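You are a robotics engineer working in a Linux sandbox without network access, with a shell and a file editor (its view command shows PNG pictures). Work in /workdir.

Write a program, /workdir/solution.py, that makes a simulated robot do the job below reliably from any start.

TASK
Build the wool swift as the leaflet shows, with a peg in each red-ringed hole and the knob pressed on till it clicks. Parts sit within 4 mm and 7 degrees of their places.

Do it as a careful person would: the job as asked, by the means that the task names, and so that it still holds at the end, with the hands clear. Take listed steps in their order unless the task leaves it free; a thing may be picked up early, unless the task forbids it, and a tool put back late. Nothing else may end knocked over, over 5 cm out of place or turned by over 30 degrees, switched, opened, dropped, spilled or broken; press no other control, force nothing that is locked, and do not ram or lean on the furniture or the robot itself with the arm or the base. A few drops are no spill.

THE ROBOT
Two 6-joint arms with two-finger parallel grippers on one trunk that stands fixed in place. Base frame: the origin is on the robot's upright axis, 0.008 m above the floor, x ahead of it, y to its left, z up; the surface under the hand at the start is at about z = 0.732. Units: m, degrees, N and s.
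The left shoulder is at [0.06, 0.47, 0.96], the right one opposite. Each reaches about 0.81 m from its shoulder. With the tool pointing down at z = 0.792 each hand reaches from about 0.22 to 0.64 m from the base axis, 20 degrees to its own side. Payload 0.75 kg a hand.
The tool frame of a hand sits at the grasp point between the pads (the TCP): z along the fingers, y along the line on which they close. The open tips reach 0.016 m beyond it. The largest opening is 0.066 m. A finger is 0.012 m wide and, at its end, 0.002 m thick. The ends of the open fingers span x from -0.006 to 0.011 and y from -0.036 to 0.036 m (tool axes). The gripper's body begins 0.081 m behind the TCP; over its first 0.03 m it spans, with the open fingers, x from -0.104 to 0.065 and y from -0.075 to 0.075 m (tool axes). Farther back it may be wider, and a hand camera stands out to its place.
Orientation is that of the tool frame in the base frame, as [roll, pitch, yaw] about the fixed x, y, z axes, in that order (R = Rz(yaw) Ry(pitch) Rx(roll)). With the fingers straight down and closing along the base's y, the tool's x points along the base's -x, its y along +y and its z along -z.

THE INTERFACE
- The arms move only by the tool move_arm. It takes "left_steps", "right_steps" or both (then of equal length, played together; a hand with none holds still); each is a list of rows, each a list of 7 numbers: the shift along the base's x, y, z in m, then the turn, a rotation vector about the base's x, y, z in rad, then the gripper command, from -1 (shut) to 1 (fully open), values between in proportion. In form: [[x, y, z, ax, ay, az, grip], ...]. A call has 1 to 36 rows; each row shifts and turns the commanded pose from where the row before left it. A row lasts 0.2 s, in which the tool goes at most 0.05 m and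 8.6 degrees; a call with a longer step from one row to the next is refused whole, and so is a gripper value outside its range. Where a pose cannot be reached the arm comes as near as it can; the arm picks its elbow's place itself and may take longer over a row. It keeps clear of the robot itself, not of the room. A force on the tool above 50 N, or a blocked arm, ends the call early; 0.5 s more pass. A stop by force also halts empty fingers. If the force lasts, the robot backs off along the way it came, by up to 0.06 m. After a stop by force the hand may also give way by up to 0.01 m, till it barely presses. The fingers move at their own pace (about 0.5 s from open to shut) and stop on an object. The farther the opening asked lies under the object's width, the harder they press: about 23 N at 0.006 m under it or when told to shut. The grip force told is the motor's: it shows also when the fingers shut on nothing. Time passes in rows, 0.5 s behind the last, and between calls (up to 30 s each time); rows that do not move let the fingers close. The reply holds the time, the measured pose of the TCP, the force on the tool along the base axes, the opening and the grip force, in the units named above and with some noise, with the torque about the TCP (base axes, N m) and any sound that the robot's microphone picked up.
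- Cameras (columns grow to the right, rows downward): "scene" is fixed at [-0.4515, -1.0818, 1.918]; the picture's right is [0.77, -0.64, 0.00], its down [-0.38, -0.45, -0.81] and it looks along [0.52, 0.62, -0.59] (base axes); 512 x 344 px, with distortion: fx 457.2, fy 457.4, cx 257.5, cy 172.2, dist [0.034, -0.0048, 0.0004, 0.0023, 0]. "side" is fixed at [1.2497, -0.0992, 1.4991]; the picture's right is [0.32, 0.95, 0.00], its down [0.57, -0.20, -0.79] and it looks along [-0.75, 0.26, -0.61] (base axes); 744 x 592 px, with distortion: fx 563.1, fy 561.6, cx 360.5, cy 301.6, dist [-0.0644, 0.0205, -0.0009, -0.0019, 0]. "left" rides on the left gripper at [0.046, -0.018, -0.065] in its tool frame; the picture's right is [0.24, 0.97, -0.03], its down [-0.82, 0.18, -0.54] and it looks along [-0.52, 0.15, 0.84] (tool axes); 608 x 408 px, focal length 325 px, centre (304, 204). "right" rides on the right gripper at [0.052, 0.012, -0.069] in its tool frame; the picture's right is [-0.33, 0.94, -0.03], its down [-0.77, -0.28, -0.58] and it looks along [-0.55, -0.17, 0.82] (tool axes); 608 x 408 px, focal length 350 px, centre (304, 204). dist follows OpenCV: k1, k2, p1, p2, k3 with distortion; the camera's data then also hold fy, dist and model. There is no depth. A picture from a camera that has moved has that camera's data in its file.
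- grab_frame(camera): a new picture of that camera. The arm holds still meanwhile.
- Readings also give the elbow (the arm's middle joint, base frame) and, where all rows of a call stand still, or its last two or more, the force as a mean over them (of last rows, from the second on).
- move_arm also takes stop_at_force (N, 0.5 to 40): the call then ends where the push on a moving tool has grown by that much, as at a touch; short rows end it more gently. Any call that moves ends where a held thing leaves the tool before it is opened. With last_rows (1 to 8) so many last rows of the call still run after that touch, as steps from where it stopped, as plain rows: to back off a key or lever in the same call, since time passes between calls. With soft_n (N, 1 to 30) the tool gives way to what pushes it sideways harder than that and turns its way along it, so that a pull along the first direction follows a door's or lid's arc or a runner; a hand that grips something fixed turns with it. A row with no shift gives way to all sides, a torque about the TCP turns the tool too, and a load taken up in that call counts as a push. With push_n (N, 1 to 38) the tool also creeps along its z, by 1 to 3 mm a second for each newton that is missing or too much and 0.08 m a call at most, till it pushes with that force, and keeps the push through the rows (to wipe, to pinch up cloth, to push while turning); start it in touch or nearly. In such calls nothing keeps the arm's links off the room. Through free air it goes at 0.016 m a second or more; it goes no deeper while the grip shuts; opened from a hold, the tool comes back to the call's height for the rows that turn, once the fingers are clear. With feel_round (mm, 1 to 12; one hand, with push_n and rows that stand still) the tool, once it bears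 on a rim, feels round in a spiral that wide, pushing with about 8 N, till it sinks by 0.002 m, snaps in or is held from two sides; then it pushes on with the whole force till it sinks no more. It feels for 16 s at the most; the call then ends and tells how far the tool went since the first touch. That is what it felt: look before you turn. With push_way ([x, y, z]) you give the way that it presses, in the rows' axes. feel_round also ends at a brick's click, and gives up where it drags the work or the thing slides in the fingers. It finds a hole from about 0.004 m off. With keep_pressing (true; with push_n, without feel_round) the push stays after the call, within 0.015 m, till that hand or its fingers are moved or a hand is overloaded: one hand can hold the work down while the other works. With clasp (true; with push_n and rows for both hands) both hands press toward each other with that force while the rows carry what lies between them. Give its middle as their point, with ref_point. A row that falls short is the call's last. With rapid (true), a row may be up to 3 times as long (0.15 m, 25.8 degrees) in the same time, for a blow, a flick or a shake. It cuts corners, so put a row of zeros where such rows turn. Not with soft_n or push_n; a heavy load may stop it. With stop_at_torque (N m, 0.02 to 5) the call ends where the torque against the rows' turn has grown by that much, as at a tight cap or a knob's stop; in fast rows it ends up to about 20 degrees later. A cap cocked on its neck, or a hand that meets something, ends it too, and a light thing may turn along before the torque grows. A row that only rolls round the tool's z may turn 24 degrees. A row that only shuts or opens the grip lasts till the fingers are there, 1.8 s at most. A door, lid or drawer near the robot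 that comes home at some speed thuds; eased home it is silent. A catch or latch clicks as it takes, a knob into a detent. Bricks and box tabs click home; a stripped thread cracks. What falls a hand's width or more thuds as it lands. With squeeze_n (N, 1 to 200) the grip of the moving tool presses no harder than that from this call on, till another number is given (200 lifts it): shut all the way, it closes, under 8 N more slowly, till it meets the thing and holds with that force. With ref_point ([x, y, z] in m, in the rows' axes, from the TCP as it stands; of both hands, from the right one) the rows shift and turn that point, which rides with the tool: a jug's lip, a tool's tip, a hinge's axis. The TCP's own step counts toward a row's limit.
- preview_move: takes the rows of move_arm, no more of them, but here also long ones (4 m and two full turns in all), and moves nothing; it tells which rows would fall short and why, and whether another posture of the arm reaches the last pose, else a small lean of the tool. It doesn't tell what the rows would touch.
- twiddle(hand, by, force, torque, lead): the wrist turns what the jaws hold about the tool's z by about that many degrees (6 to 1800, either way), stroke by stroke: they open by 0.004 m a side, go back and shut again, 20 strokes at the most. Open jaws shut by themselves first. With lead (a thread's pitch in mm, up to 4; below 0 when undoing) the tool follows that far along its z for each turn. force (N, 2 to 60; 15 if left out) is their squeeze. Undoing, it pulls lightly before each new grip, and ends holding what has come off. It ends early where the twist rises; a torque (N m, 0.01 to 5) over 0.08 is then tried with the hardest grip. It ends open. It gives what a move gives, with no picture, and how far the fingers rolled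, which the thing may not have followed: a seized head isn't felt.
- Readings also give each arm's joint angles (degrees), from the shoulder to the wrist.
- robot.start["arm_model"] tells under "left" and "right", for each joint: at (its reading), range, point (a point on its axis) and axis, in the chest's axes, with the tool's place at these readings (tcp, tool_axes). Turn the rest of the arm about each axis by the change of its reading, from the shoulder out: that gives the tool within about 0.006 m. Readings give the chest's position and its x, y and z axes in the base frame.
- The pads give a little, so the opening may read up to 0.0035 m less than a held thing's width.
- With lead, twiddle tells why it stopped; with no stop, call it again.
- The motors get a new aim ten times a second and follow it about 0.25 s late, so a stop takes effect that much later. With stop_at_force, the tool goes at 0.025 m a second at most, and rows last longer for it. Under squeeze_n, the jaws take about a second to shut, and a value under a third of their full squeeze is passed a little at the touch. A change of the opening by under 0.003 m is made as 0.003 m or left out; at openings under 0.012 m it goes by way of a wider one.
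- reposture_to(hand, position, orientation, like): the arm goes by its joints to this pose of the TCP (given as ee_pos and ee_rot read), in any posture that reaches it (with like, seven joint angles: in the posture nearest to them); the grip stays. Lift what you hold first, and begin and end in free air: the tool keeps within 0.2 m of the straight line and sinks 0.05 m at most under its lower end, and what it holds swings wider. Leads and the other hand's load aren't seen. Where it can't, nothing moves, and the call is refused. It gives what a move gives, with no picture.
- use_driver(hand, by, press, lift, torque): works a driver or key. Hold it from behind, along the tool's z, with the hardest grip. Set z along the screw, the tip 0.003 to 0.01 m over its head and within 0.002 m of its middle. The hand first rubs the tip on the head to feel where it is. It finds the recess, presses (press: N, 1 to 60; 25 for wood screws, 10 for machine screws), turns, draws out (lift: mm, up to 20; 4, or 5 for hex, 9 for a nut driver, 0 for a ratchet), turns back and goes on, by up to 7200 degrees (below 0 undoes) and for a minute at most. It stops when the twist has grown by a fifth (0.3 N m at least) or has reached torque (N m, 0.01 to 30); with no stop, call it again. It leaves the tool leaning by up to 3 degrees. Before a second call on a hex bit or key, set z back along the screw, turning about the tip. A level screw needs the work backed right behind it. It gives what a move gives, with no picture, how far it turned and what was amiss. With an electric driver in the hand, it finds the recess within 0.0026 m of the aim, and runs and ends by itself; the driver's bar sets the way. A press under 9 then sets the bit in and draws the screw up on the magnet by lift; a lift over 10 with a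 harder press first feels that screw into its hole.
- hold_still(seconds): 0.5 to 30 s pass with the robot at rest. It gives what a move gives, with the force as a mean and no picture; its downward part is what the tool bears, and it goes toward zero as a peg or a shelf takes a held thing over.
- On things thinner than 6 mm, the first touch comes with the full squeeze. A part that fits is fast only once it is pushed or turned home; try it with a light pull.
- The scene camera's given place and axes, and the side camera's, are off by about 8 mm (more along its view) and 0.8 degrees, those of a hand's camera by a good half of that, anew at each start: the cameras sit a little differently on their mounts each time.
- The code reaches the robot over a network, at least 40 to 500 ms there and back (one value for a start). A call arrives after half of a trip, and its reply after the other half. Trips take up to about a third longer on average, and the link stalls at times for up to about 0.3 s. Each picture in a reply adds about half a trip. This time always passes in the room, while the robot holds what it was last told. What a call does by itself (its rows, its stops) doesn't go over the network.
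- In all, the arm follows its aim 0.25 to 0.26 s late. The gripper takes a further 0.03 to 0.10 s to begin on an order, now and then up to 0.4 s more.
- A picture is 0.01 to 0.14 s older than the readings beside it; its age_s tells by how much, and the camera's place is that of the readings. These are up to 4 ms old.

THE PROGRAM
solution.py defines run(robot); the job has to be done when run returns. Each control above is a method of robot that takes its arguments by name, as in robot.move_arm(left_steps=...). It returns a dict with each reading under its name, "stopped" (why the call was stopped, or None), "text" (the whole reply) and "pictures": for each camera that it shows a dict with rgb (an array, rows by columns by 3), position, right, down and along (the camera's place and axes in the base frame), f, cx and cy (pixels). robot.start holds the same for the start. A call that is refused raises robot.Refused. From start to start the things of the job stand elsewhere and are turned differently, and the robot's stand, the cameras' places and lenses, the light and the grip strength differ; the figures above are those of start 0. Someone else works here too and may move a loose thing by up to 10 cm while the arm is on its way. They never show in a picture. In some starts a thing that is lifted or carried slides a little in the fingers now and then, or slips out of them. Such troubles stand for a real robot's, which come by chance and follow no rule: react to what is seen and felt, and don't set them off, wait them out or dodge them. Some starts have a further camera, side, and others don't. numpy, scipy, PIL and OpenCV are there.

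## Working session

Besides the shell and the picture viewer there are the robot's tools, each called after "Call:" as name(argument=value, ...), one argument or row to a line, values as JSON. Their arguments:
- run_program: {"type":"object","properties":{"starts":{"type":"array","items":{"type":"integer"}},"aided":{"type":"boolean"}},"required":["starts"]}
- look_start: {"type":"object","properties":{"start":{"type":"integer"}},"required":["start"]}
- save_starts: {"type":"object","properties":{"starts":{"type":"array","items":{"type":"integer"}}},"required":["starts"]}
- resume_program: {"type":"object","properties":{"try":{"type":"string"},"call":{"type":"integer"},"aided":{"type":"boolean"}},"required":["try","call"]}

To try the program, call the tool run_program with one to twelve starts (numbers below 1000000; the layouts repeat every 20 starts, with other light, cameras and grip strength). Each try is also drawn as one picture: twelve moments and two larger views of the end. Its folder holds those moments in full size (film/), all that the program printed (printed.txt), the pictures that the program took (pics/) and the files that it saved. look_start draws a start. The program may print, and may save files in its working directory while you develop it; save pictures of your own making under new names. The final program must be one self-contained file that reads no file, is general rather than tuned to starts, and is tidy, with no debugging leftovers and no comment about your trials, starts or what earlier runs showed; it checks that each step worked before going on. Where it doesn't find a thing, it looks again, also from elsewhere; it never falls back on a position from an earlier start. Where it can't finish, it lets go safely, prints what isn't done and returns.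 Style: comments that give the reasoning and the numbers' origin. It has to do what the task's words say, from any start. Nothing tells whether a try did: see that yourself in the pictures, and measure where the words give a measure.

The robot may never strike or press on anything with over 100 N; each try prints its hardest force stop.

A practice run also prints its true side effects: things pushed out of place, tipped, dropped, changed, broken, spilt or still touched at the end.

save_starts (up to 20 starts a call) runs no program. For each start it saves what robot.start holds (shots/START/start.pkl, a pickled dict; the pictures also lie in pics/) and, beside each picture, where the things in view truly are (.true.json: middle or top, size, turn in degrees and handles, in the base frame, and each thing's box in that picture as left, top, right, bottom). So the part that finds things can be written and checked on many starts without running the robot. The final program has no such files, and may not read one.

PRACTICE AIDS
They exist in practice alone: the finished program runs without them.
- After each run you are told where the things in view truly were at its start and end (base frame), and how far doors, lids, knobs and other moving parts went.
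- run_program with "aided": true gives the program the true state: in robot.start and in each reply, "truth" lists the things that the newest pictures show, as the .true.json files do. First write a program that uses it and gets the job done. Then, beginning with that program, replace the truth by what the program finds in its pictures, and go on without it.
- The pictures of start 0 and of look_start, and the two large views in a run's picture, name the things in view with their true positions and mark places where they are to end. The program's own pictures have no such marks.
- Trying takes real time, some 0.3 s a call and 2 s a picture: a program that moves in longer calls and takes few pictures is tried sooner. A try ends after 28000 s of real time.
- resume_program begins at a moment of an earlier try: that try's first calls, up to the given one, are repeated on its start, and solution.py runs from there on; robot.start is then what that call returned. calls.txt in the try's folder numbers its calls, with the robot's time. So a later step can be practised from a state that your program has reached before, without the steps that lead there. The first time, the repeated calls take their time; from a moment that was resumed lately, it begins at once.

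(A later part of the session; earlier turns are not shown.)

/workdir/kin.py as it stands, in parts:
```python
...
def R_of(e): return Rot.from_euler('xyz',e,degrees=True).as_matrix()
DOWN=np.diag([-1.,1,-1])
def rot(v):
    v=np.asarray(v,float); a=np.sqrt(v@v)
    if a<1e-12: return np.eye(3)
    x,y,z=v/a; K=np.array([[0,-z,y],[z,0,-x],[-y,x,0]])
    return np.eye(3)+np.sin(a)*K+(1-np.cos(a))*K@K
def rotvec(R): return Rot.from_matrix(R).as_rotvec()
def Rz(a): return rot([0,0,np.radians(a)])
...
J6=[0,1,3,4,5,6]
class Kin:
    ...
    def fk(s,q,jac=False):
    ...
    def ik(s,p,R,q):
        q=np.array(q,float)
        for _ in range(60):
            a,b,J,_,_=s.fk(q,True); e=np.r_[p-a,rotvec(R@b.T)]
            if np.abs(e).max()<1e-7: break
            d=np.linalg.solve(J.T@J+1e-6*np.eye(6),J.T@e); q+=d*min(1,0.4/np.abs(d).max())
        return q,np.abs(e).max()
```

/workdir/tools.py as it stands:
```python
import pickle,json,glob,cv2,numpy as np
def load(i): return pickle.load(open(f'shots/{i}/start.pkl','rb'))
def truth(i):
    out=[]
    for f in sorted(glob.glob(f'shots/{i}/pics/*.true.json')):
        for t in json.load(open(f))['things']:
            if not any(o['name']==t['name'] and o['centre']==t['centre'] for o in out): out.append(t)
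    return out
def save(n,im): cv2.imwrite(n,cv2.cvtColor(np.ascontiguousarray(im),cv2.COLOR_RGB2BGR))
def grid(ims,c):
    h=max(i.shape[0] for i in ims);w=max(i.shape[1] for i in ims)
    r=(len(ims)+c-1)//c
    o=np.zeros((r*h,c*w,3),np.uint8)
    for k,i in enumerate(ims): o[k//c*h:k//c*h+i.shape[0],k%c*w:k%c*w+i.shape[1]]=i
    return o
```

```bash
cd /workdir; cat > an1.py <<'E'
from kin import *
from tools import *
from scipy.optimize import least_squares
np.set_printoptions(suppress=True,linewidth=200,precision=2)
for i in (0,1,2,12):
    st,log=pickle.load(open(f'runs/003_start{i}/log.pkl','rb'))
    for h in ('left','right'):
        K=Kin(st,h); L=[e for e in log if e['h']==h]
        Q=np.array([np.radians(e['r'][h+'_joint angles'])[J6] for e in L]); dQ=np.degrees(np.diff(Q,axis=0,prepend=Q[:1]))
        Js=[K.fk(q,True)[2] for q in Q]
        def lag(x):
            return np.degrees([np.linalg.solve(J,np.r_[e['cmd'][0]+x[:3]/1000-e['r'][h+'_ee_pos'],rotvec(e['cmd'][1]@rot(np.radians(x[3:6]))@R_of(e['r'][h+'_ee_rot']).T)]) for J,e in zip(Js,L)])
        m=np.abs(dQ)>3
        s=least_squares(lambda x:(lag(x)-np.sign(dQ)*x[6:12])[m],np.zeros(12),loss='soft_l1',f_scale=.1)
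        E=lag(s.x)
        print(i,h,s.x[:6],np.degrees(rotvec(R_of(st[h+'_ee_rot']).T@DOWN)))
        print('  lag +',np.array([np.mean(E[dQ[:,j]>3,j]) for j in range(6)]),np.array([np.std(E[dQ[:,j]>3,j]) for j in range(6)]))
        print('  lag -',np.array([np.mean(E[dQ[:,j]<-3,j]) for j in range(6)]),np.array([np.std(E[dQ[:,j]<-3,j]) for j in range(6)]))
        if i==0 and h=='left':
            for k in range(8,48): print(k,np.degrees(Q[k,1:3]),dQ[k],E[k],L[k]['r'][h+'_contact_force'])
E
python3 an1.py
```

```text
0 left [-0.73  0.34  5.82  1.23 -0.58 -0.09] [ 0.8 -0.4 -0.1]
  lag + [ 0.06  0.26  0.03  0.18 -0.17  0.25] [0.2  0.27 0.41 0.28 0.35 0.28]
  lag - [-0.13 -1.22 -0.91 -0.2  -0.66 -0.25] [0.19 0.51 0.38 0.23 0.4  0.4 ]
8 [19.6 87.4] [  7.3  15.8 -24.    1.   17.4 -42.2] [ 0.21  0.49 -0.71 -0.06 -0.43 -0.1 ] [-8.4, 8.2, -2.2]
9 [25.9 84.9] [ -1.6   6.3  -2.5 -15.4 -55.5  70.9] [ 0.24  0.25 -0.76 -0.14 -1.01  0.36] [-8.0, 7.8, 0.3]
10 [ 12.5 101.7] [-17.2 -13.4  16.8   0.3  11.  -99. ] [ 0.19 -1.73  0.5  -0.46 -0.74  0.46] [9.2, -5.3, -2.5]
11 [34.6 74.9] [ 24.   22.1 -26.8  19.2  -9.2  10.9] [ 0.12  0.52 -1.24  0.21 -0.55  0.03] [-9.0, 9.9, 0.6]
12 [ 13.8 106.1] [  4.3 -20.8  31.2 -14.5  28.3  14.7] [ 0.12 -1.52 -0.08 -0.06  0.06  0.3 ] [6.4, -8.6, -2.3]
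13 [23.8 78.3] [-19.5  10.  -27.8   2.3  -2.9 -34.5] [-0.38 -0.01 -0.36  0.22 -0.74 -0.36] [-11.1, 6.5, -2.0]
14 [45.2 58.4] [  8.3  21.4 -19.9   9.8 -16.9  70.6] [ 0.07  0.23 -1.31 -0.09 -0.38  0.61] [-11.5, 11.6, 0.6]
15 [45.2 57.7] [ 0.1  0.  -0.7 -0.5  0.2  0.9] [-0.03  0.04 -1.01  0.23 -0.05 -0.13] [-12.6, 11.9, -1.3]
16 [45.2 57.1] [ 0.   0.  -0.6  0.   0.7  0.1] [-0.04 -0.19 -0.81  0.29 -0.15 -0.21] [-11.6, 10.9, -1.8]
17 [45.2 56.7] [ 0.   0.  -0.4 -0.1  0.6  0.1] [-0.04 -0.39 -0.76  0.26 -0.14 -0.11] [-11.4, 11.3, -2.0]
18 [45.2 56.3] [ 0.   0.  -0.4 -0.1  0.6  0.2] [-0.04 -0.59 -0.8   0.22 -0.11 -0.13] [-9.5, 9.8, -2.4]
19 [45.2 55.6] [ 0.   0.  -0.7 -0.1  0.8  0.1] [-0.09 -0.81 -0.45  0.37 -0.29 -0.27] [-6.9, 7.1, -1.8]
20 [45.2 55.6] [ 0.   0.   0.   0.  -0.2  0. ] [-0.08 -0.61 -0.05  0.38 -0.75 -0.32] [0.0, -0.3, 2.4]
21 [45.2 55.8] [ 0.   0.   0.2  0.  -0.7  0. ] [-0.03 -0.4   0.1   0.42 -0.61 -0.38] [4.9, -3.2, 3.4]
22 [45.2 56.1] [ 0.   0.   0.3  0.  -0.5  0. ] [-0.05 -0.17  0.18  0.53 -0.69 -0.52] [3.3, -3.7, 3.6]
23 [45.2 56.9] [ 0.   0.   0.8  0.1 -0.8 -0.2] [-0.07  0.05 -0.29  0.51 -0.44 -0.5 ] [4.4, -2.7, 4.0]
24 [45.4 57.1] [ 0.   0.2  0.2  0.1 -0.5 -0.1] [-0.01  0.11 -0.22  0.45 -0.44 -0.39] [3.7, -2.5, 3.9]
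25 [45.8 57.2] [ 0.   0.4  0.1  0.1 -0.4 -0.1] [-0.06 -0.08  0.14  0.56 -0.74 -0.56] [2.4, -2.4, 3.9]
26 [46.  57.8] [ 0.   0.2  0.6  0.1 -0.8 -0.1] [-0.05 -0.12 -0.07  0.47 -0.57 -0.51] [2.6, -2.9, 4.2]
27 [46.1 57.9] [ 0.   0.1  0.1  0.  -0.3 -0.1] [-0.03  0.07  0.07  0.51 -0.69 -0.48] [2.7, -2.9, 4.6]
28 [46.1 57.9] [0.  0.  0.  0.  1.1 0. ] [-0.04 -0.63 -0.96  0.26 -0.05 -0.17] [-9.1, 7.4, -1.7]
29 [46.1 57.1] [ 0.   0.  -0.8  0.   0.3  0. ] [-0.17 -0.2  -0.94  0.28  0.   -0.21] [-12.6, 10.9, -1.7]
30 [46.3 56.4] [-0.2  0.2 -0.7  0.   0.3  0. ] [-0.16 -0.06 -0.78  0.38 -0.06 -0.32] [-14.9, 12.7, -0.6]
31 [46.3 56.3] [ 0.   0.  -0.1  0.   0.1 -0.1] [-0.25  0.3  -1.5   0.43  0.32 -0.48] [-14.8, 11.5, -1.3]
32 [46.8 55.3] [-0.2  0.5 -1.   0.   0.5 -0.1] [-0.19  0.29 -1.39  0.36  0.19 -0.3 ] [-14.9, 12.4, -1.0]
33 [47.3 54.5] [-0.1  0.5 -0.8  0.   0.4 -0.1] [-0.27  0.14 -1.15  0.52  0.07 -0.47] [-15.0, 12.7, -0.4]
34 [47.3 54.5] [0. 0. 0. 0. 0. 0.] [-0.13 -0.27 -0.39  0.5  -0.3  -0.38] [-4.3, 3.6, 1.8]
35 [47.3 54.9] [ 0.   0.   0.4  0.  -0.1  0. ] [ 0.05 -0.63 -0.22  0.32 -0.58 -0.14] [6.6, -5.5, 1.6]
36 [47.3 55.9] [ 0.1  0.   1.   0.  -0.5  0. ] [ 0.03 -1.15 -0.26  0.31 -0.51 -0.13] [5.1, -4.7, -0.3]
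37 [47.3 56.3] [ 0.1  0.   0.4  0.  -0.2  0. ] [ 0.11 -1.53  0.12  0.27 -0.67  0.02] [10.9, -8.3, 1.7]
38 [47.3 57. ] [ 0.2  0.   0.7  0.  -0.4  0.2] [ 0.07 -1.9  -0.    0.28 -0.53 -0.07] [12.2, -10.4, -0.3]
39 [47.3 57.9] [ 0.   0.   0.9  0.  -0.4  0. ] [ 0.13 -2.4   0.06  0.24 -0.59  0.02] [14.8, -12.8, -1.9]
40 [  6.4 107.7] [-14.6 -40.9  49.8  -6.1   6.4 -50.5] [-0.1  -1.82  0.24  0.03 -0.11 -0.03] [9.7, -6.2, -2.2]
41 [26.9 86.9] [ 35.2  20.5 -20.8   4.   -3.6  25.6] [-0.1   0.08 -0.9   0.23 -0.07  0.13] [-5.5, 11.3, -0.4]
42 [39.  53.2] [-36.1  12.1 -33.7  -9.2  45.   54.6] [ 0.07  0.54 -1.56 -0.09  0.26  0.32] [-16.2, 7.8, -4.3]
43 [34.5 78.3] [  11.9   -4.5   25.1   11.   -32.3 -117. ] [ 0.21 -0.59 -0.09 -0.1  -0.58  0.06] [3.4, -2.4, 1.5]
44 [23.  94.9] [ -5.3 -11.5  16.6  -8.3  10.1   8.4] [-0.11 -1.8   0.14 -0.26 -0.17  0.47] [6.4, -5.6, -3.1]
45 [33.7 76.2] [ 23.9  10.7 -18.7   1.4   8.8 115.2] [-0.08  0.56 -1.44  0.15  0.34  0.2 ] [-7.1, 11.4, -0.7]
46 [ 12.9 104.2] [-22.8 -20.8  28.    1.3 -34.7  -6.7] [-0.24 -1.42  0.06  0.39 -0.89 -0.48] [8.0, -5.7, -1.4]
47 [-17.8 131.5] [ -5.2 -30.7  27.3  -6.    5.9 -72.1] [ 0.06 -0.36  0.33 -0.35 -0.75  0.29] [8.0, -4.6, -1.2]
0 right [-0.09  0.82  3.48 -0.41 -0.69 -0.14] [-0.2 -0.7  0.1]
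  lag + [ 0.1   0.31  0.07  0.11 -0.06  0.08] [0.2  0.28 0.39 0.25 0.26 0.33]
  lag - [-0.06 -1.28 -0.93 -0.11 -0.45 -0.09] [0.17 0.71 0.51 0.29 0.39 0.29]
1 left [-0.8   0.    8.34  1.2  -0.68 -0.02] [ 0.8 -0.5 -0.1]
  lag + [ 0.08  0.05  0.02  0.18 -0.19  0.11] [0.13 0.17 0.37 0.32 0.21 0.19]
  lag - [-0.08 -1.2  -0.78 -0.13 -0.62 -0.14] [0.16 0.48 0.22 0.17 0.33 0.3 ]
1 right [-1.38 -0.52  2.42 -0.55 -0.4  -0.11] [-0.4 -0.4  0. ]
  lag + [ 0.1   0.34 -0.01  0.05 -0.07  0.13] [0.19 0.36 0.39 0.27 0.32 0.32]
  lag - [-0.06 -1.23 -0.73 -0.07 -0.55 -0.05] [0.18 0.74 0.5  0.26 0.32 0.31]
2 left [-0.18 -0.74  4.54  0.96 -0.64  0.06] [ 0.6 -0.4 -0.1]
  lag + [ 0.08  0.12 -0.11  0.21 -0.17  0.07] [0.18 0.21 0.38 0.35 0.29 0.26]
  lag - [-0.15 -1.25 -0.74 -0.14 -0.54 -0.2 ] [0.28 0.45 0.36 0.24 0.34 0.42]
2 right [-1.17 -0.88  3.52 -0.94 -0.13 -0.05] [-0.7 -0.4  0.1]
  lag + [ 0.12  0.18 -0.01  0.12 -0.04  0.16] [0.18 0.45 0.56 0.29 0.36 0.31]
  lag - [-0.15 -1.15 -0.79 -0.13 -0.62 -0.14] [0.12 0.62 0.76 0.27 0.34 0.32]
12 left [ 0.24 -1.73  7.33  1.16 -0.77  0.  ] [ 0.5 -0.4 -0.1]
  lag + [ 0.05  0.23 -0.05  0.17 -0.22  0.13] [0.15 0.25 0.34 0.22 0.25 0.33]
  lag - [-0.11 -1.41 -0.8  -0.17 -0.5  -0.14] [0.17 0.46 0.34 0.23 0.3  0.25]
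12 right [-1.81 -0.06  2.8  -0.63 -0.55 -0.11] [-0.5 -0.6  0.1]
  lag + [ 0.15  0.3   0.06  0.09 -0.04  0.11] [0.16 0.38 0.37 0.3  0.32 0.28]
  lag - [-0.09 -1.28 -0.94 -0.09 -0.65 -0.11] [0.13 0.57 0.55 0.26 0.28 0.36]
```

```bash
cd /workdir; cat > sfm.py <<'E'
from kin import *
from tools import *
import sys,time
from scipy.spatial import cKDTree
np.set_printoptions(suppress=True,linewidth=200,precision=2)
class Cam:
    def __init__(s,p):
        s.c=np.array(p['position'],float); s.R=Rot.from_matrix(np.array([p['right'],p['down'],p['along']]).T).as_matrix(); s.f=p['f']; s.pp=np.array([p['cx'],p['cy']])-.5; s.rgb=p['rgb']
    def proj(s,X):
        v=(np.asarray(X)-s.c)@s.R; return v[...,:2]/v[...,2:]*s.f+s.pp
    def ray(s,u):
        u=np.asarray(u,float); return np.concatenate([(u-s.pp)/s.f,np.ones(u.shape[:-1]+(1,))],-1)@s.R.T
    def plane(s,u,z):
        d=s.ray(u); return s.c+d*((z-s.c[2])/d[...,2:])
def ortho(c,z,res=0.0008,half=0.25,ctr=None):
    if ctr is None:
        ctr=c.plane(c.pp,z)[:2]; d=ctr-c.c[:2]; n=np.linalg.norm(d); ctr=c.c[:2]+d*min(1,0.2/n)
    n=int(2*half/res); g=np.arange(n)*res-half
    X=np.stack(np.broadcast_arrays(ctr[0]+g[:,None],ctr[1]+g[None,:],z),-1)
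    v=(X-c.c)@c.R; u=(v[...,:2]/np.maximum(v[...,2:],1e-3)*c.f+c.pp).astype(np.float32)
    im=cv2.remap(c.rgb,u[...,0],u[...,1],cv2.INTER_CUBIC)
    return im,ctr-half,res
if __name__=='__main__':
    st,log=pickle.load(open('runs/003_start0/log.pkl','rb'))
    C=[Cam(e['pic']) for e in log if 'pic' in e]
    o=[]
    for c in C[::2]:
        u=c.proj([0.4,0.06,.741])
        if 60<u[0]<548 and 30<u[1]<350 and c.rgb[int(u[1]),int(u[0])].max()>60: o.append(ortho(c,.741,0.0004,0.06,np.array([0.4,0.06]))[0])
    print(len(o)); save('v/a.png',grid(o[:4]+o[-8:],4))
E
python3 sfm.py
```

```text
33
```

View /workdir/v/a.png

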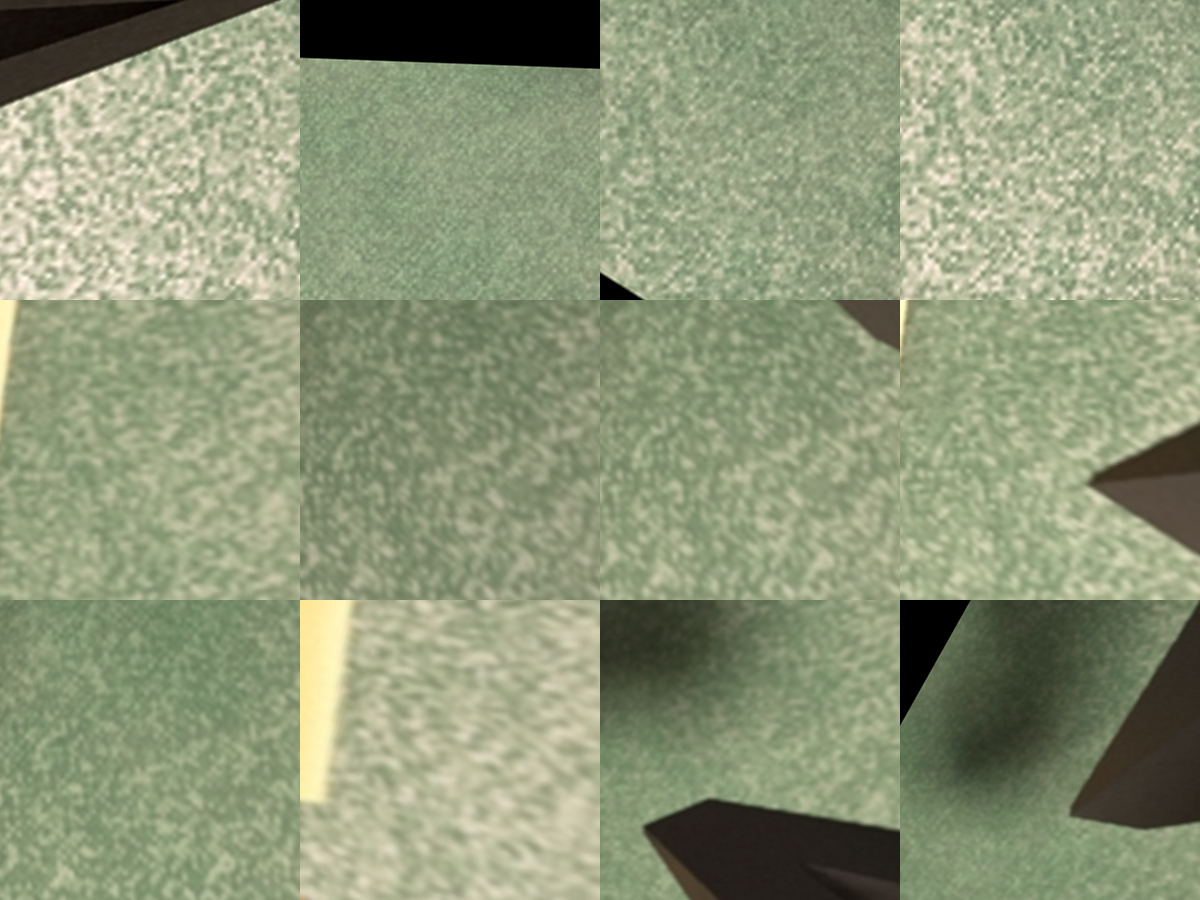

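```bash
cd /workdir; cat > t1.py <<'E'
from sfm import *
st,log=pickle.load(open('runs/003_start0/log.pkl','rb'))
L=[e for e in log if 'pic' in e]
C=[Cam(e['pic']) for e in L]
def felt(c):
    im=c.rgb.astype(np.float32); b=cv2.GaussianBlur(im,(0,0),2.5)
    m=(b[...,1]>b[...,0]*1.02)&(b[...,1]>b[...,2]*1.04)&(b[...,1]>45)
    return cv2.erode(m.astype(np.uint8),np.ones((7,7)))
def tex(c,z,res=0.001):
    X=np.stack(np.broadcast_arrays(0.2+np.arange(400)[:,None]*res,-0.42+np.arange(880)[None,:]*res,z),-1)
    v=(X-c.c)@c.R; u=(v[...,:2]/np.maximum(v[...,2:],1e-3)*c.f+c.pp).astype(np.float32)
    g=c.rgb.astype(np.float32).mean(2)
    im=cv2.remap(g,u[...,0],u[...,1],cv2.INTER_CUBIC); m=cv2.remap(felt(c),u[...,0],u[...,1],cv2.INTER_NEAREST).astype(np.float32)*(v[...,2]<0.45)
    G=lambda a,s:cv2.GaussianBlur(a,(0,0),s)
    d=(G(im*m,.8)/(G(m,.8)+1e-3)-G(im*m,3)/(G(m,3)+1e-3))*m
    d/=np.sqrt(G(d*d,8)/(G(m,8)+1e-3)+.1)
    return d,m
idx=list(range(0,14))+list(range(76,90))
T=[tex(C[i],.741) for i in idx]
for a in (0,3,15):
  for b in range(len(T)):
    if a==b: continue
    sc=[]
    for x in range(60,340,30):
        for y in range(60,820,30):
            if T[a][1][x-20:x+20,y-20:y+20].mean()>.95 and T[b][1][x-40:x+40,y-40:y+40].mean()>.9:
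                r=cv2.matchTemplate(T[b][0][x-60:x+60,y-60:y+60],T[a][0][x-20:x+20,y-20:y+20],cv2.TM_CCORR)/1600
                k=np.unravel_index(r.argmax(),r.shape); sc.append((r.max(),k[0]-40,k[1]-40))
    if len(sc)>3: sc=np.array(sc); print(a,b,len(sc),np.median(sc,0),np.median(np.abs(sc-np.median(sc,0)),0))
E
python3 t1.py
```

```text
3 5 14 [0.72 1.   0.5 ] [0.02 0.   0.5 ]
3 6 10 [ 0.82 -1.    0.  ] [0.02 0.   0.  ]
3 8 25 [ 0.63  1.   -9.  ] [0.02 0.   1.  ]
3 12 17 [ 0.56  0.   -6.  ] [0.03 0.   1.  ]
3 13 6 [ 0.21 -2.    1.5 ] [ 0.03  7.5  17.  ]
3 15 23 [0.49 5.   6.  ] [0.08 1.   1.  ]
3 17 4 [0.32 2.5  6.5 ] [0.03 0.5  1.  ]
3 19 17 [0.53 2.   7.  ] [0.11 0.   1.  ]
3 21 9 [0.51 4.   6.  ] [0.06 1.   1.  ]
3 24 4 [0.58 7.   9.5 ] [0.02 0.   0.5 ]
3 26 10 [0.4 4.5 8. ] [0.05 0.5  1.5 ]
15 3 22 [ 0.46 -5.   -6.  ] [0.11 1.   1.  ]
15 5 8 [  0.21   6.5  -12.5 ] [ 0.01 26.   14.  ]
15 6 11 [ 0.41 -6.   -8.  ] [0.06 2.   1.  ]
15 8 16 [  0.23   2.   -17.5 ] [ 0.02 10.5   6.5 ]
15 12 10 [  0.24  -6.5  -14.5 ] [ 0.03 11.5   7.5 ]
15 13 4 [ 0.24 -4.   -4.  ] [0.02 4.   3.  ]
15 16 5 [ 0.79 -3.   -1.  ] [0.04 0.   0.  ]
15 17 4 [ 0.88 -1.    0.  ] [0.02 0.   0.  ]
15 19 10 [ 0.81 -1.    0.  ] [0.05 0.   0.  ]
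15 21 9 [ 0.94 -1.   -1.  ] [0.01 0.   0.  ]
15 23 4 [ 0.84 -4.5  -1.  ] [0.01 0.5  0.  ]
15 24 13 [0.91 0.   0.  ] [0.03 0.   0.  ]
15 25 7 [ 0.93 -3.   -2.  ] [0.02 0.   0.  ]
15 26 22 [0.96 0.   0.  ] [0.03 0.   0.  ]
15 27 4 [ 0.91 -4.   -1.  ] [0.02 0.   0.  ]
```

```bash
cd /workdir; cat > t2.py <<'E'
from sfm import *
import scipy.sparse as sp, scipy.sparse.linalg as spl
i0=int(sys.argv[1])
st,log=pickle.load(open(f'runs/003_start{i0}/log.pkl','rb'))
B=[t for t in truth(i0) if t['name']=='green work board'][0]; Z=[t for t in truth(i0) if t['name']=='swift foot'][0]['foot_top_z'][0]
L=[e for e in log if 'pic' in e]
C=[Cam(e['pic']) for e in L]; C0=[Cam(e['pic']) for e in L]
O=np.array(B['centre'][:2])-[0.22,0.46]
def felt(c):
    im=c.rgb.astype(np.float32); b=cv2.GaussianBlur(im,(0,0),2.5)
    m=(b[...,1]>b[...,0]*1.02)&(b[...,1]>b[...,2]*1.02)&(b[...,1]>45)
    return cv2.erode(m.astype(np.uint8),np.ones((7,7)))
X=np.stack(np.broadcast_arrays(O[0]+np.arange(440)[:,None]*.001,O[1]+np.arange(920)[None,:]*.001,Z),-1)
loc=(X-B['centre'])@Rz(B['yaw']); inb=(np.abs(loc[...,0])<B['size'][0]/2-.015)&(np.abs(loc[...,1])<B['size'][1]/2-.015)
def tex(c):
    v=(X-c.c)@c.R; u=(v[...,:2]/np.maximum(v[...,2:],1e-3)*c.f+c.pp).astype(np.float32)
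    g=c.rgb.astype(np.float32).mean(2)
    im=cv2.remap(g,u[...,0],u[...,1],cv2.INTER_CUBIC); m=cv2.remap(felt(c),u[...,0],u[...,1],cv2.INTER_NEAREST).astype(np.float32)*((v[...,2]<0.45)&inb)
    G=lambda a,s:cv2.GaussianBlur(a,(0,0),s)
    d=(G(im*m,.8)/(G(m,.8)+1e-3)-G(im*m,3)/(G(m,3)+1e-3))*m
    d/=np.sqrt(G(d*d,8)/(G(m,8)+1e-3)+.1)
    return d,cv2.blur(m,(33,33))
G=np.array([(x,y) for x in range(44,400,22) for y in range(44,880,22)]); GX=X[G[:,0],G[:,1]]
for it,S in enumerate((25,5,3)):
    T=[tex(c) for c in C]
    V=np.array([t[1][G[:,0],G[:,1]]>.85 for t in T]); D=np.array([GX-c.c for c in C]); D/=np.linalg.norm(D,axis=2,keepdims=True)
    M=[]
    for a in range(len(C)):
        for b in range(a):
            ok=np.where(V[a]&V[b]&((D[a]*D[b]).sum(1)>np.cos(np.radians(35))))[0]
            if len(ok)<4: continue
            if len(ok)>16: ok=np.random.choice(ok,16,replace=False)
            mm=[]
            for x,y in G[ok]:
                r=cv2.matchTemplate(T[b][0][x-16-S:x+17+S,y-16-S:y+17+S],T[a][0][x-16:x+17,y-16:y+17],cv2.TM_CCORR)/33**2
                i,j=np.unravel_index(r.argmax(),r.shape)
                if r[i,j]<.45 or min(i,j)==0 or max(i,j)==2*S: continue
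                di=.5*(r[i-1,j]-r[i+1,j])/(r[i-1,j]+r[i+1,j]-2*r[i,j]); dj=.5*(r[i,j-1]-r[i,j+1])/(r[i,j-1]+r[i,j+1]-2*r[i,j])
                mm.append(np.r_[C[a].proj(X[x,y]),C[b].proj(X[x,y]+[.001*(i+di-S),.001*(j+dj-S),0])])
            if len(mm)>=4: M.append((a,b,np.array(mm)))
    def bp(c,u):
        d=c.ray(u); P=c.plane(u,Z); A=np.zeros((len(u),2,3)); A[:,0,0]=A[:,1,1]=1; A[:,:,2]=-d[:,:2]/d[:,2:]
        return P[:,:2],np.concatenate([A,np.cross((P-c.c)[:,None,:],A)],2)
    for k in range(6):
        H=np.zeros((6*len(C),)*2); g=np.zeros(6*len(C)); E=[]; N=np.zeros(len(C))
        for a,b,m in M:
            Pa,Ja=bp(C[a],m[:,:2]);Pb,Jb=bp(C[b],m[:,2:]); e=Pa-Pb; n=np.linalg.norm(e,axis=1); E.append(n)
            w=1/np.sqrt(1+(n/([.01,.003,.001,.0005,.0003,.0003][k] if it==0 else .0003))**2)/.0003
            J=(np.concatenate([Ja,-Jb],2)*w[:,None,None]).reshape(-1,12); ix=np.r_[6*a:6*a+6,6*b:6*b+6]
            H[np.ix_(ix,ix)]+=J.T@J; g[ix]+=J.T@(e*w[:,None]).ravel(); N[[a,b]]+=len(m)
        for a in range(len(C)):
            w=np.r_[[1/.02**2]*3,[1/.1**2]*3]; ix=np.r_[6*a:6*a+6]; H[ix,ix]+=w; g[ix]+=w*np.r_[C[a].c-C0[a].c,rotvec(C[a].R@C0[a].R.T)]
        d=-np.linalg.solve(H,g).reshape(-1,6)
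        for c,x in zip(C,d): c.c=c.c+x[:3]; c.R=rot(x[3:])@c.R
    E=np.concatenate(E); print(it,len(M),len(E),np.percentile(E,[50,90,99])*1000,(N<30).sum())
sd=np.array([np.sqrt(np.diag(np.linalg.inv(H[6*a:6*a+6,6*a:6*a+6]))) for a in range(len(C))])
pickle.dump([(c.c,c.R,s) for c,s in zip(C,sd)],open(f'runs/003_start{i0}/ba.pkl','wb'))
if i0==0:
  for a in list(range(0,12))+list(range(76,88)): print(a,N[a],1000*(C[a].c-C0[a].c),np.degrees(rotvec(C[a].R@C0[a].R.T)),1000*sd[a,:3])
E
export OMP_NUM_THREADS=1; time (python3 t2.py 0 & python3 t2.py 1; wait; python3 t2.py 2 & python3 t2.py 12; wait)
```

```text
0 3694 46651 [0.06 0.15 0.29] 2
1 3496 43328 [0.05 0.13 0.26] 3
2 3554 45082 [0.05 0.13 0.26] 4
0 173.0 [ -0.02 -25.   -19.48] [1.41 0.44 0.99] [0.24 0.36 0.16]
1 0.0 [0. 0. 0.] [-0. -0.  0.] [20. 20. 20.]
2 321.0 [  5.83 -24.33 -19.39] [0.7  0.92 0.68] [0.16 0.16 0.09]
3 524.0 [ 11.6   -4.32 -24.53] [ 0.76 -0.37  1.2 ] [0.11 0.14 0.09]
4 126.0 [ -4.49 -17.22 -23.95] [1.09 0.33 0.95] [0.89 0.85 0.39]
5 332.0 [ 16.51 -14.56 -20.28] [0.35 0.02 0.82] [0.17 0.23 0.18]
6 745.0 [  3.59  -4.23 -24.96] [ 0.93 -0.34  1.6 ] [0.16 0.11 0.08]
7 332.0 [  8.14 -16.89 -24.37] [ 1.45 -0.25  0.96] [0.16 0.26 0.09]
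8 521.0 [  4.99 -16.09 -24.53] [ 1.62 -0.18  1.11] [0.14 0.14 0.08]
9 126.0 [  2.15  -8.76 -21.13] [0.39 0.28 1.09] [1.18 0.57 0.46]
10 68.0 [ -0.83 -26.18 -20.93] [0.38 0.6  1.  ] [0.97 1.07 0.74]
11 0.0 [0. 0. 0.] [0. 0. 0.] [20. 20. 20.]
76 662.0 [ -1.98  -0.65 -19.69] [ 0.06 -0.37 -0.05] [0.38 0.17 0.21]
77 1082.0 [  2.36  10.17 -18.86] [ 0.06 -0.13  0.05] [0.06 0.05 0.05]
78 800.0 [  6.66  20.59 -17.02] [ 0.1  -0.43  0.06] [0.1  0.11 0.1 ]
79 736.0 [ -3.3   12.77 -17.82] [ 0.11 -0.17  0.04] [0.2  0.1  0.12]
80 491.0 [ -5.52  13.66 -18.44] [ 0.07 -0.35 -0.02] [0.5  0.13 0.21]
81 1002.0 [ -6.07   1.98 -19.71] [ 0.02 -0.08  0.04] [0.11 0.1  0.08]
82 601.0 [ -4.06  16.3  -20.05] [-0.04 -0.45 -0.08] [0.22 0.18 0.04]
83 909.0 [  0.75   9.1  -16.65] [ 0.11 -0.21  0.1 ] [0.1  0.09 0.05]
84 211.0 [  1.94  20.   -19.22] [ 0.01 -0.45  0.03] [0.22 0.49 0.15]
85 925.0 [  6.16  20.63 -20.83] [-0.01 -0.44 -0.05] [0.1 0.1 0.1]
86 996.0 [  0.74   9.5  -20.32] [ 0.1  -0.27 -0.  ] [0.09 0.06 0.05]
87 963.0 [ -1.04   7.33 -17.89] [ 0.06 -0.41  0.04] [0.14 0.08 0.1 ]
0 4356 61685 [0.06 0.16 0.33] 2
1 4761 66115 [0.05 0.12 0.24] 2
2 4834 68355 [0.04 0.12 0.24] 0
0 4051 50957 [0.07 0.17 0.32] 0
1 4650 58033 [0.05 0.14 0.35] 0
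2 4636 57731 [0.05 0.14 0.34] 0
0 4871 63298 [0.07 0.19 0.42] 0
1 5476 67985 [0.05 0.13 0.37] 1
2 5805 72244 [0.05 0.14 0.29] 1
real	2m17.084s
user	3m57.878s
sys	0m6.679s
```

```bash
cd /workdir; cat > t3.py <<'E'
from sfm import *
from scipy.optimize import least_squares
for i0 in (0,1,2,12):
    st,log=pickle.load(open(f'runs/003_start{i0}/log.pkl','rb')); ba=pickle.load(open(f'runs/003_start{i0}/ba.pkl','rb'))
    Z=[t for t in truth(i0) if t['name']=='swift foot'][0]['foot_top_z'][0]
    K={h:Kin(st,h) for h in('left','right')}
    last={h:K[h].q0 for h in K}; sg={h:np.zeros(6) for h in K}
    for e in log:
        h=e['h']; r=e['r']; q=np.radians(r[h+'_joint angles'])[J6]; e['q']=K[h].ik(np.array(r[h+'_ee_pos']),R_of(r[h+'_ee_rot']),q)[0]
        sg[h]=np.clip(sg[h]+np.degrees(q-last[h])*4,-1,1); e['sg']=sg[h].copy(); last[h]=q
    L=[(e,b) for e,b in zip([e for e in log if 'pic' in e],ba) if b[2][:3].max()<0.0004]
    ctr=np.array([0.4,0,Z])
    for e,b in L:
        c=Cam(e['pic']); h=e['h']; R=R_of(e['r'][h+'_ee_rot']); e['X']=(R.T@(c.c-e['r'][h+'_ee_pos']),R.T@c.R)
    X={h:(np.mean([e['X'][0] for e,b in L if e['h']==h],0),Rot.from_matrix([e['X'][1] for e,b in L if e['h']==h]).mean().as_matrix()) for h in K}
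    print(i0,'mount scatter',np.std([e['X'][0] for e,b in L if e['h']=='left'],0)*1000)
    for e,b in L:
        h=e['h']; c=Cam(e['pic']); R=c.R@X[h][1].T; e['q']=K[h].ik(c.c-R@X[h][0],R,e['q'])[0]
        p,R,J,P,A=K[h].fk(e['q'],True); e['k']=(p,R,J)
        com=p-R[:,2]*0.12
        lev=lambda j,r:np.cross(A[j],r-P[j])[2]
        e['tau']=np.array([0,lev(1,com)+.5*lev(1,P[3])+.6*lev(1,P[2]),lev(2,com)+.5*lev(2,P[3]),lev(3,com),lev(4,com),0])
    def res(x,use):
        out=[]
        for e,b in L:
            h=e['h']; y=x[5:].reshape(2,-1)[int(h=='right')]
            p,R,J=e['k']; d=J@np.radians(y[:6]+y[12:18]*e['tau']*use[0]+y[18:24]*e['sg']*use[1])
            R=rot(d[3:])@R; p=p+d[:3]
            G=rot(np.radians([y[27],y[28],0])*use[2]); S=K[h].pt[1]; p=S+G@(p-S)+y[24:27]/1000*use[2]; R=G@R
            c=p+R@(X[h][0]+y[6:9]/1000); Rc=R@rot(np.radians(y[9:12]))@X[h][1]
            G=Rz(x[3]); out.append(np.r_[1000*(G@(b[0]-ctr)*(1+x[4]/100)+ctr-c)+x[:3],np.degrees(rotvec(G@b[1]@Rc.T))*4])
        return np.array(out)
    for use in ((0,0,0),(1,0,0),(1,1,0),(1,1,1)):
        pr=np.r_[[.01]*5,np.tile(np.r_[[.2]*6,[.1]*3,[.7]*3,[.05]*6,[.5]*6,[.1]*5],2)]
        s=least_squares(lambda x:np.r_[res(x,use).ravel(),x*pr],np.zeros(63),loss='soft_l1',max_nfev=12)
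        r=res(s.x,use); print(' ',use,r.std(0)/[1,1,1,4,4,4],np.median(np.abs(r),0)/[1,1,1,4,4,4],s.x[:5])
        if use==(1,1,0):
            for y in s.x[5:].reshape(2,-1): print('     off',y[:6],'cam',y[6:12],'sag',y[12:18],'bl',y[18:24])
            G=Rz(s.x[3]); pickle.dump([(G@(b[0]-ctr)*(1+s.x[4]/100)+ctr+s.x[:3]/1000,G@b[1],b[2]) for b in ba],open(f'runs/003_start{i0}/ba2.pkl','wb'))
E
time python3 t3.py
```

```text
0 mount scatter [0.14 0.12 0.17]
  (0, 0, 0) [0.21 0.17 0.24 0.05 0.04 0.02] [0.1  0.09 0.14 0.02 0.02 0.02] [ 2.1   4.05 -0.08  0.24  7.19]
  (1, 0, 0) [1.48 1.39 0.91 0.09 0.08 0.08] [0.6  0.68 0.26 0.04 0.04 0.03] [0.31 0.73 0.69 0.19 6.15]
  (1, 1, 0) [0.44 0.46 0.24 0.06 0.05 0.04] [0.14 0.24 0.14 0.03 0.02 0.02] [2.14 2.76 1.36 0.11 7.32]
     off [ 0.16  0.75 -0.21 -1.13  0.94  1.32] cam [-2.49  0.05  2.87  0.52 -0.4  -0.48] sag [ 0.    0.52  0.04  0.03  0.3  -0.  ] bl [-0.02 -0.03 -0.03  0.01  0.04  0.01]
     off [ 0.18 -0.42  0.1  -0.23 -0.07  0.48] cam [ 0.02  1.03  1.26 -0.09 -0.18 -0.35] sag [-0.   -0.36 -0.05  0.05  0.08 -0.  ] bl [ 0.01 -0.    0.    0.   -0.01 -0.  ]
  (1, 1, 1) [0.15 0.14 0.11 0.02 0.02 0.02] [0.1  0.09 0.07 0.01 0.01 0.01] [1.34 2.31 0.98 0.09 7.06]
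1 mount scatter [0.17 0.15 0.14]
  (0, 0, 0) [0.46 0.43 0.46 0.05 0.04 0.03] [0.22 0.19 0.25 0.03 0.03 0.02] [ 6.11  6.19  2.24  0.14 13.15]
  (1, 0, 0) [2.19 3.44 1.03 0.12 0.1  0.09] [1.31 2.45 0.84 0.08 0.06 0.06] [ 0.87  0.3   1.24 -0.03  9.95]
  (1, 1, 0) [1.01 0.72 0.51 0.08 0.08 0.07] [0.57 0.56 0.21 0.04 0.04 0.06] [ 2.3   1.37  0.83 -0.21 13.25]
     off [ 0.18  0.35  0.04  0.45 -1.02  0.59] cam [-1.36  1.8  -0.61 -0.28 -0.08 -2.01] sag [ 0.    0.5  -0.67 -0.   -0.28  0.  ] bl [0.05 0.09 0.01 0.   0.04 0.02]
     off [-0.88 -2.18  0.97  2.26 -0.48  0.98] cam [ 1.27  2.17 -0.78 -0.04  0.18 -0.58] sag [-0.   -0.88 -0.68 -0.01 -0.09  0.  ] bl [ 0.09 -0.   -0.02 -0.02 -0.04 -0.01]
  (1, 1, 1) [1.62 2.21 0.86 0.09 0.09 0.09] [1.05 1.25 0.44 0.05 0.06 0.06] [ 0.93  0.27  1.06 -0.04 10.92]
2 mount scatter [0.15 0.18 0.19]
  (0, 0, 0) [1.61 1.64 0.77 0.08 0.07 0.05] [0.76 0.92 0.34 0.04 0.05 0.03] [ 0.78  0.55  1.37 -0.99 14.89]
  (1, 0, 0) [4.43 5.64 2.18 0.19 0.19 0.17] [1.38 2.74 1.24 0.11 0.11 0.12] [ 0.04  0.46  1.27 -0.92  9.92]
  (1, 1, 0) [5.38 6.54 3.09 0.23 0.21 0.29] [1.94 2.58 1.72 0.12 0.12 0.13] [-0.18  0.41  1.17 -0.7   7.94]
     off [ 1.88  1.99 -0.7  -1.62 -2.33 -0.14] cam [-0.94 -0.16  0.44 -0.13 -0.03  0.54] sag [-0.   -0.71  0.25 -0.   -0.03  0.  ] bl [-0.47 -0.34 -0.25 -0.01 -0.01 -0.28]
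     off [ 0.32  1.36  0.39  2.62 -1.18 -0.53] cam [-0.06  0.06  0.47 -0.14  0.38 -0.64] sag [ 0.    0.54 -0.21  0.01 -0.03  0.  ] bl [-0.14  0.01 -0.05  0.07 -0.02  0.02]
  (1, 1, 1) [3.9  4.63 1.94 0.19 0.16 0.23] [1.46 1.78 1.06 0.15 0.1  0.11] [ 0.07  0.44  1.18 -0.76 10.26]
12 mount scatter [0.18 0.18 0.14]
  (0, 0, 0) [1.13 1.27 1.14 0.11 0.06 0.05] [0.61 0.54 0.53 0.04 0.03 0.02] [ 6.74 15.15  2.87  1.71 18.5 ]
  (1, 0, 0) [0.52 0.35 0.53 0.09 0.04 0.05] [0.32 0.23 0.22 0.05 0.03 0.03] [ 7.03 13.21  2.59  1.5  17.66]
  (1, 1, 0) [5.66 6.44 2.96 0.29 0.25 0.28] [2.62 3.69 1.52 0.2  0.16 0.17] [ 0.34  1.11  1.5   0.88 10.  ]
     off [ 0.74  2.38 -1.17  1.84  0.71  2.2 ] cam [-1.21 -0.67  0.04 -0.07 -0.06 -1.3 ] sag [ 0.   -0.06  0.37  0.01 -0.08  0.  ] bl [-0.22 -0.43 -0.23 -0.2  -0.1  -0.15]
     off [ 1.55  1.3   1.28 -0.04 -4.66  0.66] cam [-0.76 -0.07  1.29  0.05 -0.07  0.45] sag [ 0.    0.18 -0.45  0.   -0.   -0.  ] bl [-0.23 -0.01 -0.07  0.11  0.   -0.02]
  (1, 1, 1) [3.77 4.31 2.78 0.22 0.22 0.22] [1.66 1.94 2.07 0.16 0.16 0.12] [ 0.58  1.53  1.58  0.7  12.83]
real	2m25.490s
user	2m42.211s
sys	0m0.481s
```

```bash
cd /workdir; export OMP_NUM_THREADS=1; python3 - <<'E'
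s=open('t3.py').read()
s=s.replace("""p,R,J=e['k']; d=J@np.radians(y[:6]+y[12:18]*e['tau']*use[0]+y[18:24]*e['sg']*use[1])
            R=rot(d[3:])@R; p=p+d[:3]""","""p,R=K[h].fk(e['q']+np.radians(y[:6]+y[12:18]*e['tau']*use[0]+y[18:24]*e['sg']*use[1]))""")
s=s.replace("""s=least_squares(lambda x:np.r_[res(x,use).ravel(),x*pr],np.zeros(63),loss='soft_l1',max_nfev=12)""","""s=least_squares(lambda x:np.r_[res(x,use).ravel()*3,x*pr],np.zeros(63) if use==(0,0,0) else s.x,method='lm',max_nfev=64*4,xtol=1e-3,ftol=1e-3)""")
s=s.replace("for i0 in (0,1,2,12):","for i0 in map(int,sys.argv[1:]):").replace(",(1,1,1)):","):")
open('t3.py','w').write(s)
E
time (python3 t3.py 0 1 > o1 & python3 t3.py 2 12 > o2; wait); cat o1 o2
```

```text
0 mount scatter [0.14 0.12 0.17]
  (0, 0, 0) [0.21 0.17 0.24 0.05 0.04 0.02] [0.11 0.1  0.14 0.02 0.02 0.02] [ 2.08  4.05 -0.07  0.24  7.19]
  (1, 0, 0) [0.22 0.17 0.21 0.05 0.04 0.02] [0.11 0.11 0.11 0.02 0.02 0.01] [2.11 3.95 0.09 0.22 7.17]
  (1, 1, 0) [0.2  0.17 0.21 0.05 0.04 0.02] [0.1  0.12 0.09 0.02 0.02 0.01] [2.13 3.89 0.1  0.23 7.16]
     off [ 0.15  0.21 -0.39 -1.07  1.22  1.75] cam [-2.29  0.99  6.57  0.49 -0.39 -0.14] sag [ 0.    0.04 -0.22 -0.02  0.61  0.  ] bl [-0.01  0.    0.03 -0.    0.02  0.01]
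     off [ 0.28  0.07 -0.23 -0.23 -0.22  0.11] cam [-0.25  1.22  1.43 -0.09 -0.17 -0.01] sag [ 0.   -0.07 -0.52  3.87  0.74  0.  ] bl [-0.   -0.    0.    0.   -0.01 -0.  ]
1 mount scatter [0.17 0.15 0.14]
  (0, 0, 0) [0.29 0.21 0.33 0.04 0.03 0.03] [0.15 0.12 0.16 0.03 0.02 0.02] [ 5.06  4.73  1.55  0.02 13.21]
  (1, 0, 0) [0.28 0.21 0.33 0.04 0.03 0.03] [0.15 0.12 0.18 0.02 0.02 0.02] [ 4.96  4.7   1.73  0.01 13.2 ]
  (1, 1, 0) [0.26 0.2  0.3  0.04 0.04 0.03] [0.15 0.13 0.18 0.02 0.02 0.02] [ 4.91  4.75  1.84  0.01 13.19]
     off [-0.26 -0.26  0.26  0.43 -0.82  2.14] cam [-1.01  4.53  0.19 -0.26 -0.04 -0.26] sag [ 0.    0.03 -0.22  2.32 -0.11  0.  ] bl [ 0.    0.01 -0.03  0.   -0.01 -0.01]
     off [-0.73 -0.43  0.18  2.29 -0.55  0.32] cam [ 1.55  2.51 -5.06 -0.03  0.23 -0.01] sag [ 0.   -0.05  0.17 -1.01  0.08  0.  ] bl [ 0.    0.   -0.01  0.   -0.01  0.  ]
2 mount scatter [0.15 0.18 0.19]
  (0, 0, 0) [0.18 0.15 0.24 0.04 0.05 0.03] [0.09 0.1  0.14 0.02 0.02 0.01] [ 5.72 -0.56  0.48 -1.   15.96]
  (1, 0, 0) [0.17 0.15 0.23 0.04 0.05 0.03] [0.09 0.09 0.13 0.02 0.02 0.01] [ 5.77 -0.4   0.42 -0.98 15.96]
  (1, 1, 0) [0.17 0.15 0.23 0.04 0.05 0.02] [0.09 0.1  0.14 0.02 0.02 0.01] [ 5.76 -0.37  0.42 -0.98 15.95]
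     off [ 0.79 -0.31  0.37 -1.86 -0.68 -1.62] cam [-3.83 -1.62  2.15  0.01 -0.05  0.18] sag [ 0.   -0.12  0.04  0.01  0.3   0.  ] bl [-0.   -0.01 -0.01 -0.01 -0.    0.  ]
     off [-0.96 -0.14  0.01  2.58  0.43 -1.9 ] cam [ 7.24  1.89 -3.72 -0.17  0.41 -0.16] sag [ 0.    0.14 -0.15  1.31  0.37  0.  ] bl [-0.01  0.   -0.   -0.   -0.    0.  ]
12 mount scatter [0.18 0.18 0.14]
  (0, 0, 0) [0.33 0.24 0.51 0.09 0.05 0.05] [0.21 0.12 0.21 0.03 0.03 0.03] [ 7.89 13.91  2.69  1.58 17.68]
  (1, 0, 0) [0.33 0.23 0.5  0.09 0.05 0.05] [0.2  0.12 0.23 0.03 0.03 0.03] [ 7.78 13.88  2.92  1.57 17.7 ]
  (1, 1, 0) [0.31 0.22 0.48 0.09 0.05 0.06] [0.18 0.13 0.19 0.03 0.03 0.03] [ 7.78 13.93  2.82  1.57 17.73]
     off [-1.39 -0.51 -0.26  1.64  2.54  2.2 ] cam [-1.31 -1.35  1.51  0.28 -0.28 -0.15] sag [ 0.   -0.23 -0.41 -0.38 -0.02  0.  ] bl [ 0.02 -0.03  0.01  0.01  0.    0.01]
     off [ 1.   -0.16 -0.05 -0.11 -1.77 -0.05] cam [-2.33 -4.92  3.63 -0.08  0.07  0.07] sag [ 0.   -0.06  0.77 -4.18 -0.53  0.  ] bl [ 0.    0.01 -0.01  0.   -0.01  0.  ]
real	0m47.657s
user	1m26.637s
sys	0m0.479s
```

```bash
cd /workdir
cat > t4.py <<'E'
from sfm import *
for i in range(20):
    T=truth(i); B=[t for t in T if t['name']=='green work board'][0]; s=B['size'][0]/0.843
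    loc=lambda t:((np.array(t['centre'])-B['centre'])@Rz(B['yaw']+90))[:2]/s*1000
    print(i,round(s,3),*[t['name'][-5:]+str(loc(t).round().astype(int)) for t in T if t['name'] in('steel spindle','skein peg','swift foot')])
i0=0
st,log=pickle.load(open(f'runs/003_start{i0}/log.pkl','rb')); ba=pickle.load(open(f'runs/003_start{i0}/ba2.pkl','rb'))
C=[]
for e,b in zip([e for e in log if 'pic' in e],ba):
    if b[2][:3].max()<.0005: c=Cam(e['pic']); c.c,c.R=b[:2]; C.append(c)
out=[]
for t in truth(i0):
    if t['name'] in('swift arm','swift foot','cross foot'):
        g=np.stack(np.broadcast_arrays((np.arange(1750)[None]-875)*.0002,(np.arange(250)[:,None]-125)*.0002,0),-1)@Rz(t['yaw']).T+[*t['centre'][:2],t['foot_top_z'][1]]
        S=[]
        for c in C:
            u=c.proj(g).astype(np.float32); im=cv2.remap(c.rgb,u[...,0],u[...,1],cv2.INTER_CUBIC).astype(np.float32)
            ok=cv2.remap(cv2.erode((cv2.GaussianBlur(c.rgb,(0,0),6).max(2)>55).astype(np.uint8),np.ones((15,15))),u[...,0],u[...,1],0)*(np.linalg.norm(g-c.c,axis=2)<.36)
            im[ok==0]=np.nan
            if ok.any(): S.append(im)
        if not S: continue
        im=np.nan_to_num(np.nanmedian(S[:25],0)).astype(np.uint8)
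        for k in range(-17,18): cv2.line(im,(875+50*k,0),(875+50*k,20 if k%5==0 else 8),(255,255,255))
        out.append(im)
save('v/a.png',grid(out,1))
E
python3 t4.py 2>/dev/null
```

```text
0 1.0  foot[ 26 -66] indle[ -72 -245] n peg[  44 -269] n peg[ 120 -268] n peg[  44 -335] n peg[ 120 -336]
1 1.0  foot[-92 -21] indle[-101 -253] n peg[  42 -269] n peg[ 118 -269] n peg[  41 -337] n peg[ 109 -365]
2 1.002  foot[-56 -77] indle[ -93 -230] n peg[  45 -268] n peg[ 122 -267] n peg[  45 -335] n peg[ 122 -334]
3 1.011  foot[ 80 -20] indle[ -94 -246] n peg[  45 -268] n peg[ 121 -267] n peg[  45 -335] n peg[ 122 -334]
4 1.004  foot[51 47] indle[ -73 -244] n peg[  42 -268] n peg[ 119 -269] n peg[  42 -335] n peg[ 118 -336]
5 0.988  foot[54 45] indle[ -74 -244] n peg[  41 -269] n peg[ 118 -269] n peg[  41 -336] n peg[ 117 -337]
6 0.989  foot[-60  33] indle[ -73 -270] n peg[  42 -269] n peg[ 119 -245] n peg[  42 -336] n peg[ 118 -336]
7 0.979  foot[-91 112] indle[ -54 -222] n peg[  42 -269] n peg[ 118 -269] n peg[  42 -336] n peg[ 118 -336]
8 1.043  foot[-40 -44] indle[ -73 -219] n peg[  43 -269] n peg[ 120 -268] n peg[  43 -335] n peg[ 119 -336]
9 0.992  foot[ 49 108] indle[ -84 -271] n peg[  14 -274] n peg[ 118 -269] n peg[  41 -335] n peg[ 117 -336]
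10 0.968  foot[ 63 -39] indle[ -73 -244] n peg[  42 -268] n peg[ 118 -269] n peg[  42 -336] n peg[ 104 -363]
11 0.966  foot[ 101 -114] indle[ -73 -244] n peg[  41 -269] n peg[ 118 -269] n peg[  41 -336] n peg[ 118 -336]
12 1.002  foot[-123   19] indle[ -73 -243] n peg[  42 -268] n peg[ 119 -268] n peg[  42 -335] n peg[ 119 -336]
13 1.042  foot[-70 -23] indle[ -73 -244] n peg[  17 -277] n peg[ 119 -268] n peg[  42 -335] n peg[ 119 -335]
14 0.989  foot[-2 36] indle[ -72 -243] n peg[  43 -268] n peg[ 119 -268] n peg[  42 -335] n peg[ 119 -336]
15 1.031  foot[-81 -47] indle[ -92 -242] n peg[  45 -268] n peg[ 122 -267] n peg[  46 -335] n peg[ 123 -334]
16 0.995  foot[-24  29] indle[ -73 -244] n peg[  42 -268] n peg[ 118 -268] n peg[  41 -335] n peg[ 118 -335]
17 1.021  foot[69 79] indle[ -93 -254] n peg[  44 -268] n peg[ 120 -267] n peg[  44 -335] n peg[ 120 -335]
18 1.009  foot[-83  -9] indle[ -73 -244] n peg[  42 -268] n peg[ 119 -269] n peg[  42 -336] n peg[ 119 -337]
19 0.988  foot[108  33] indle[ -71 -245] n peg[  44 -269] n peg[ 121 -268] n peg[  44 -336] n peg[ 122 -335]
```

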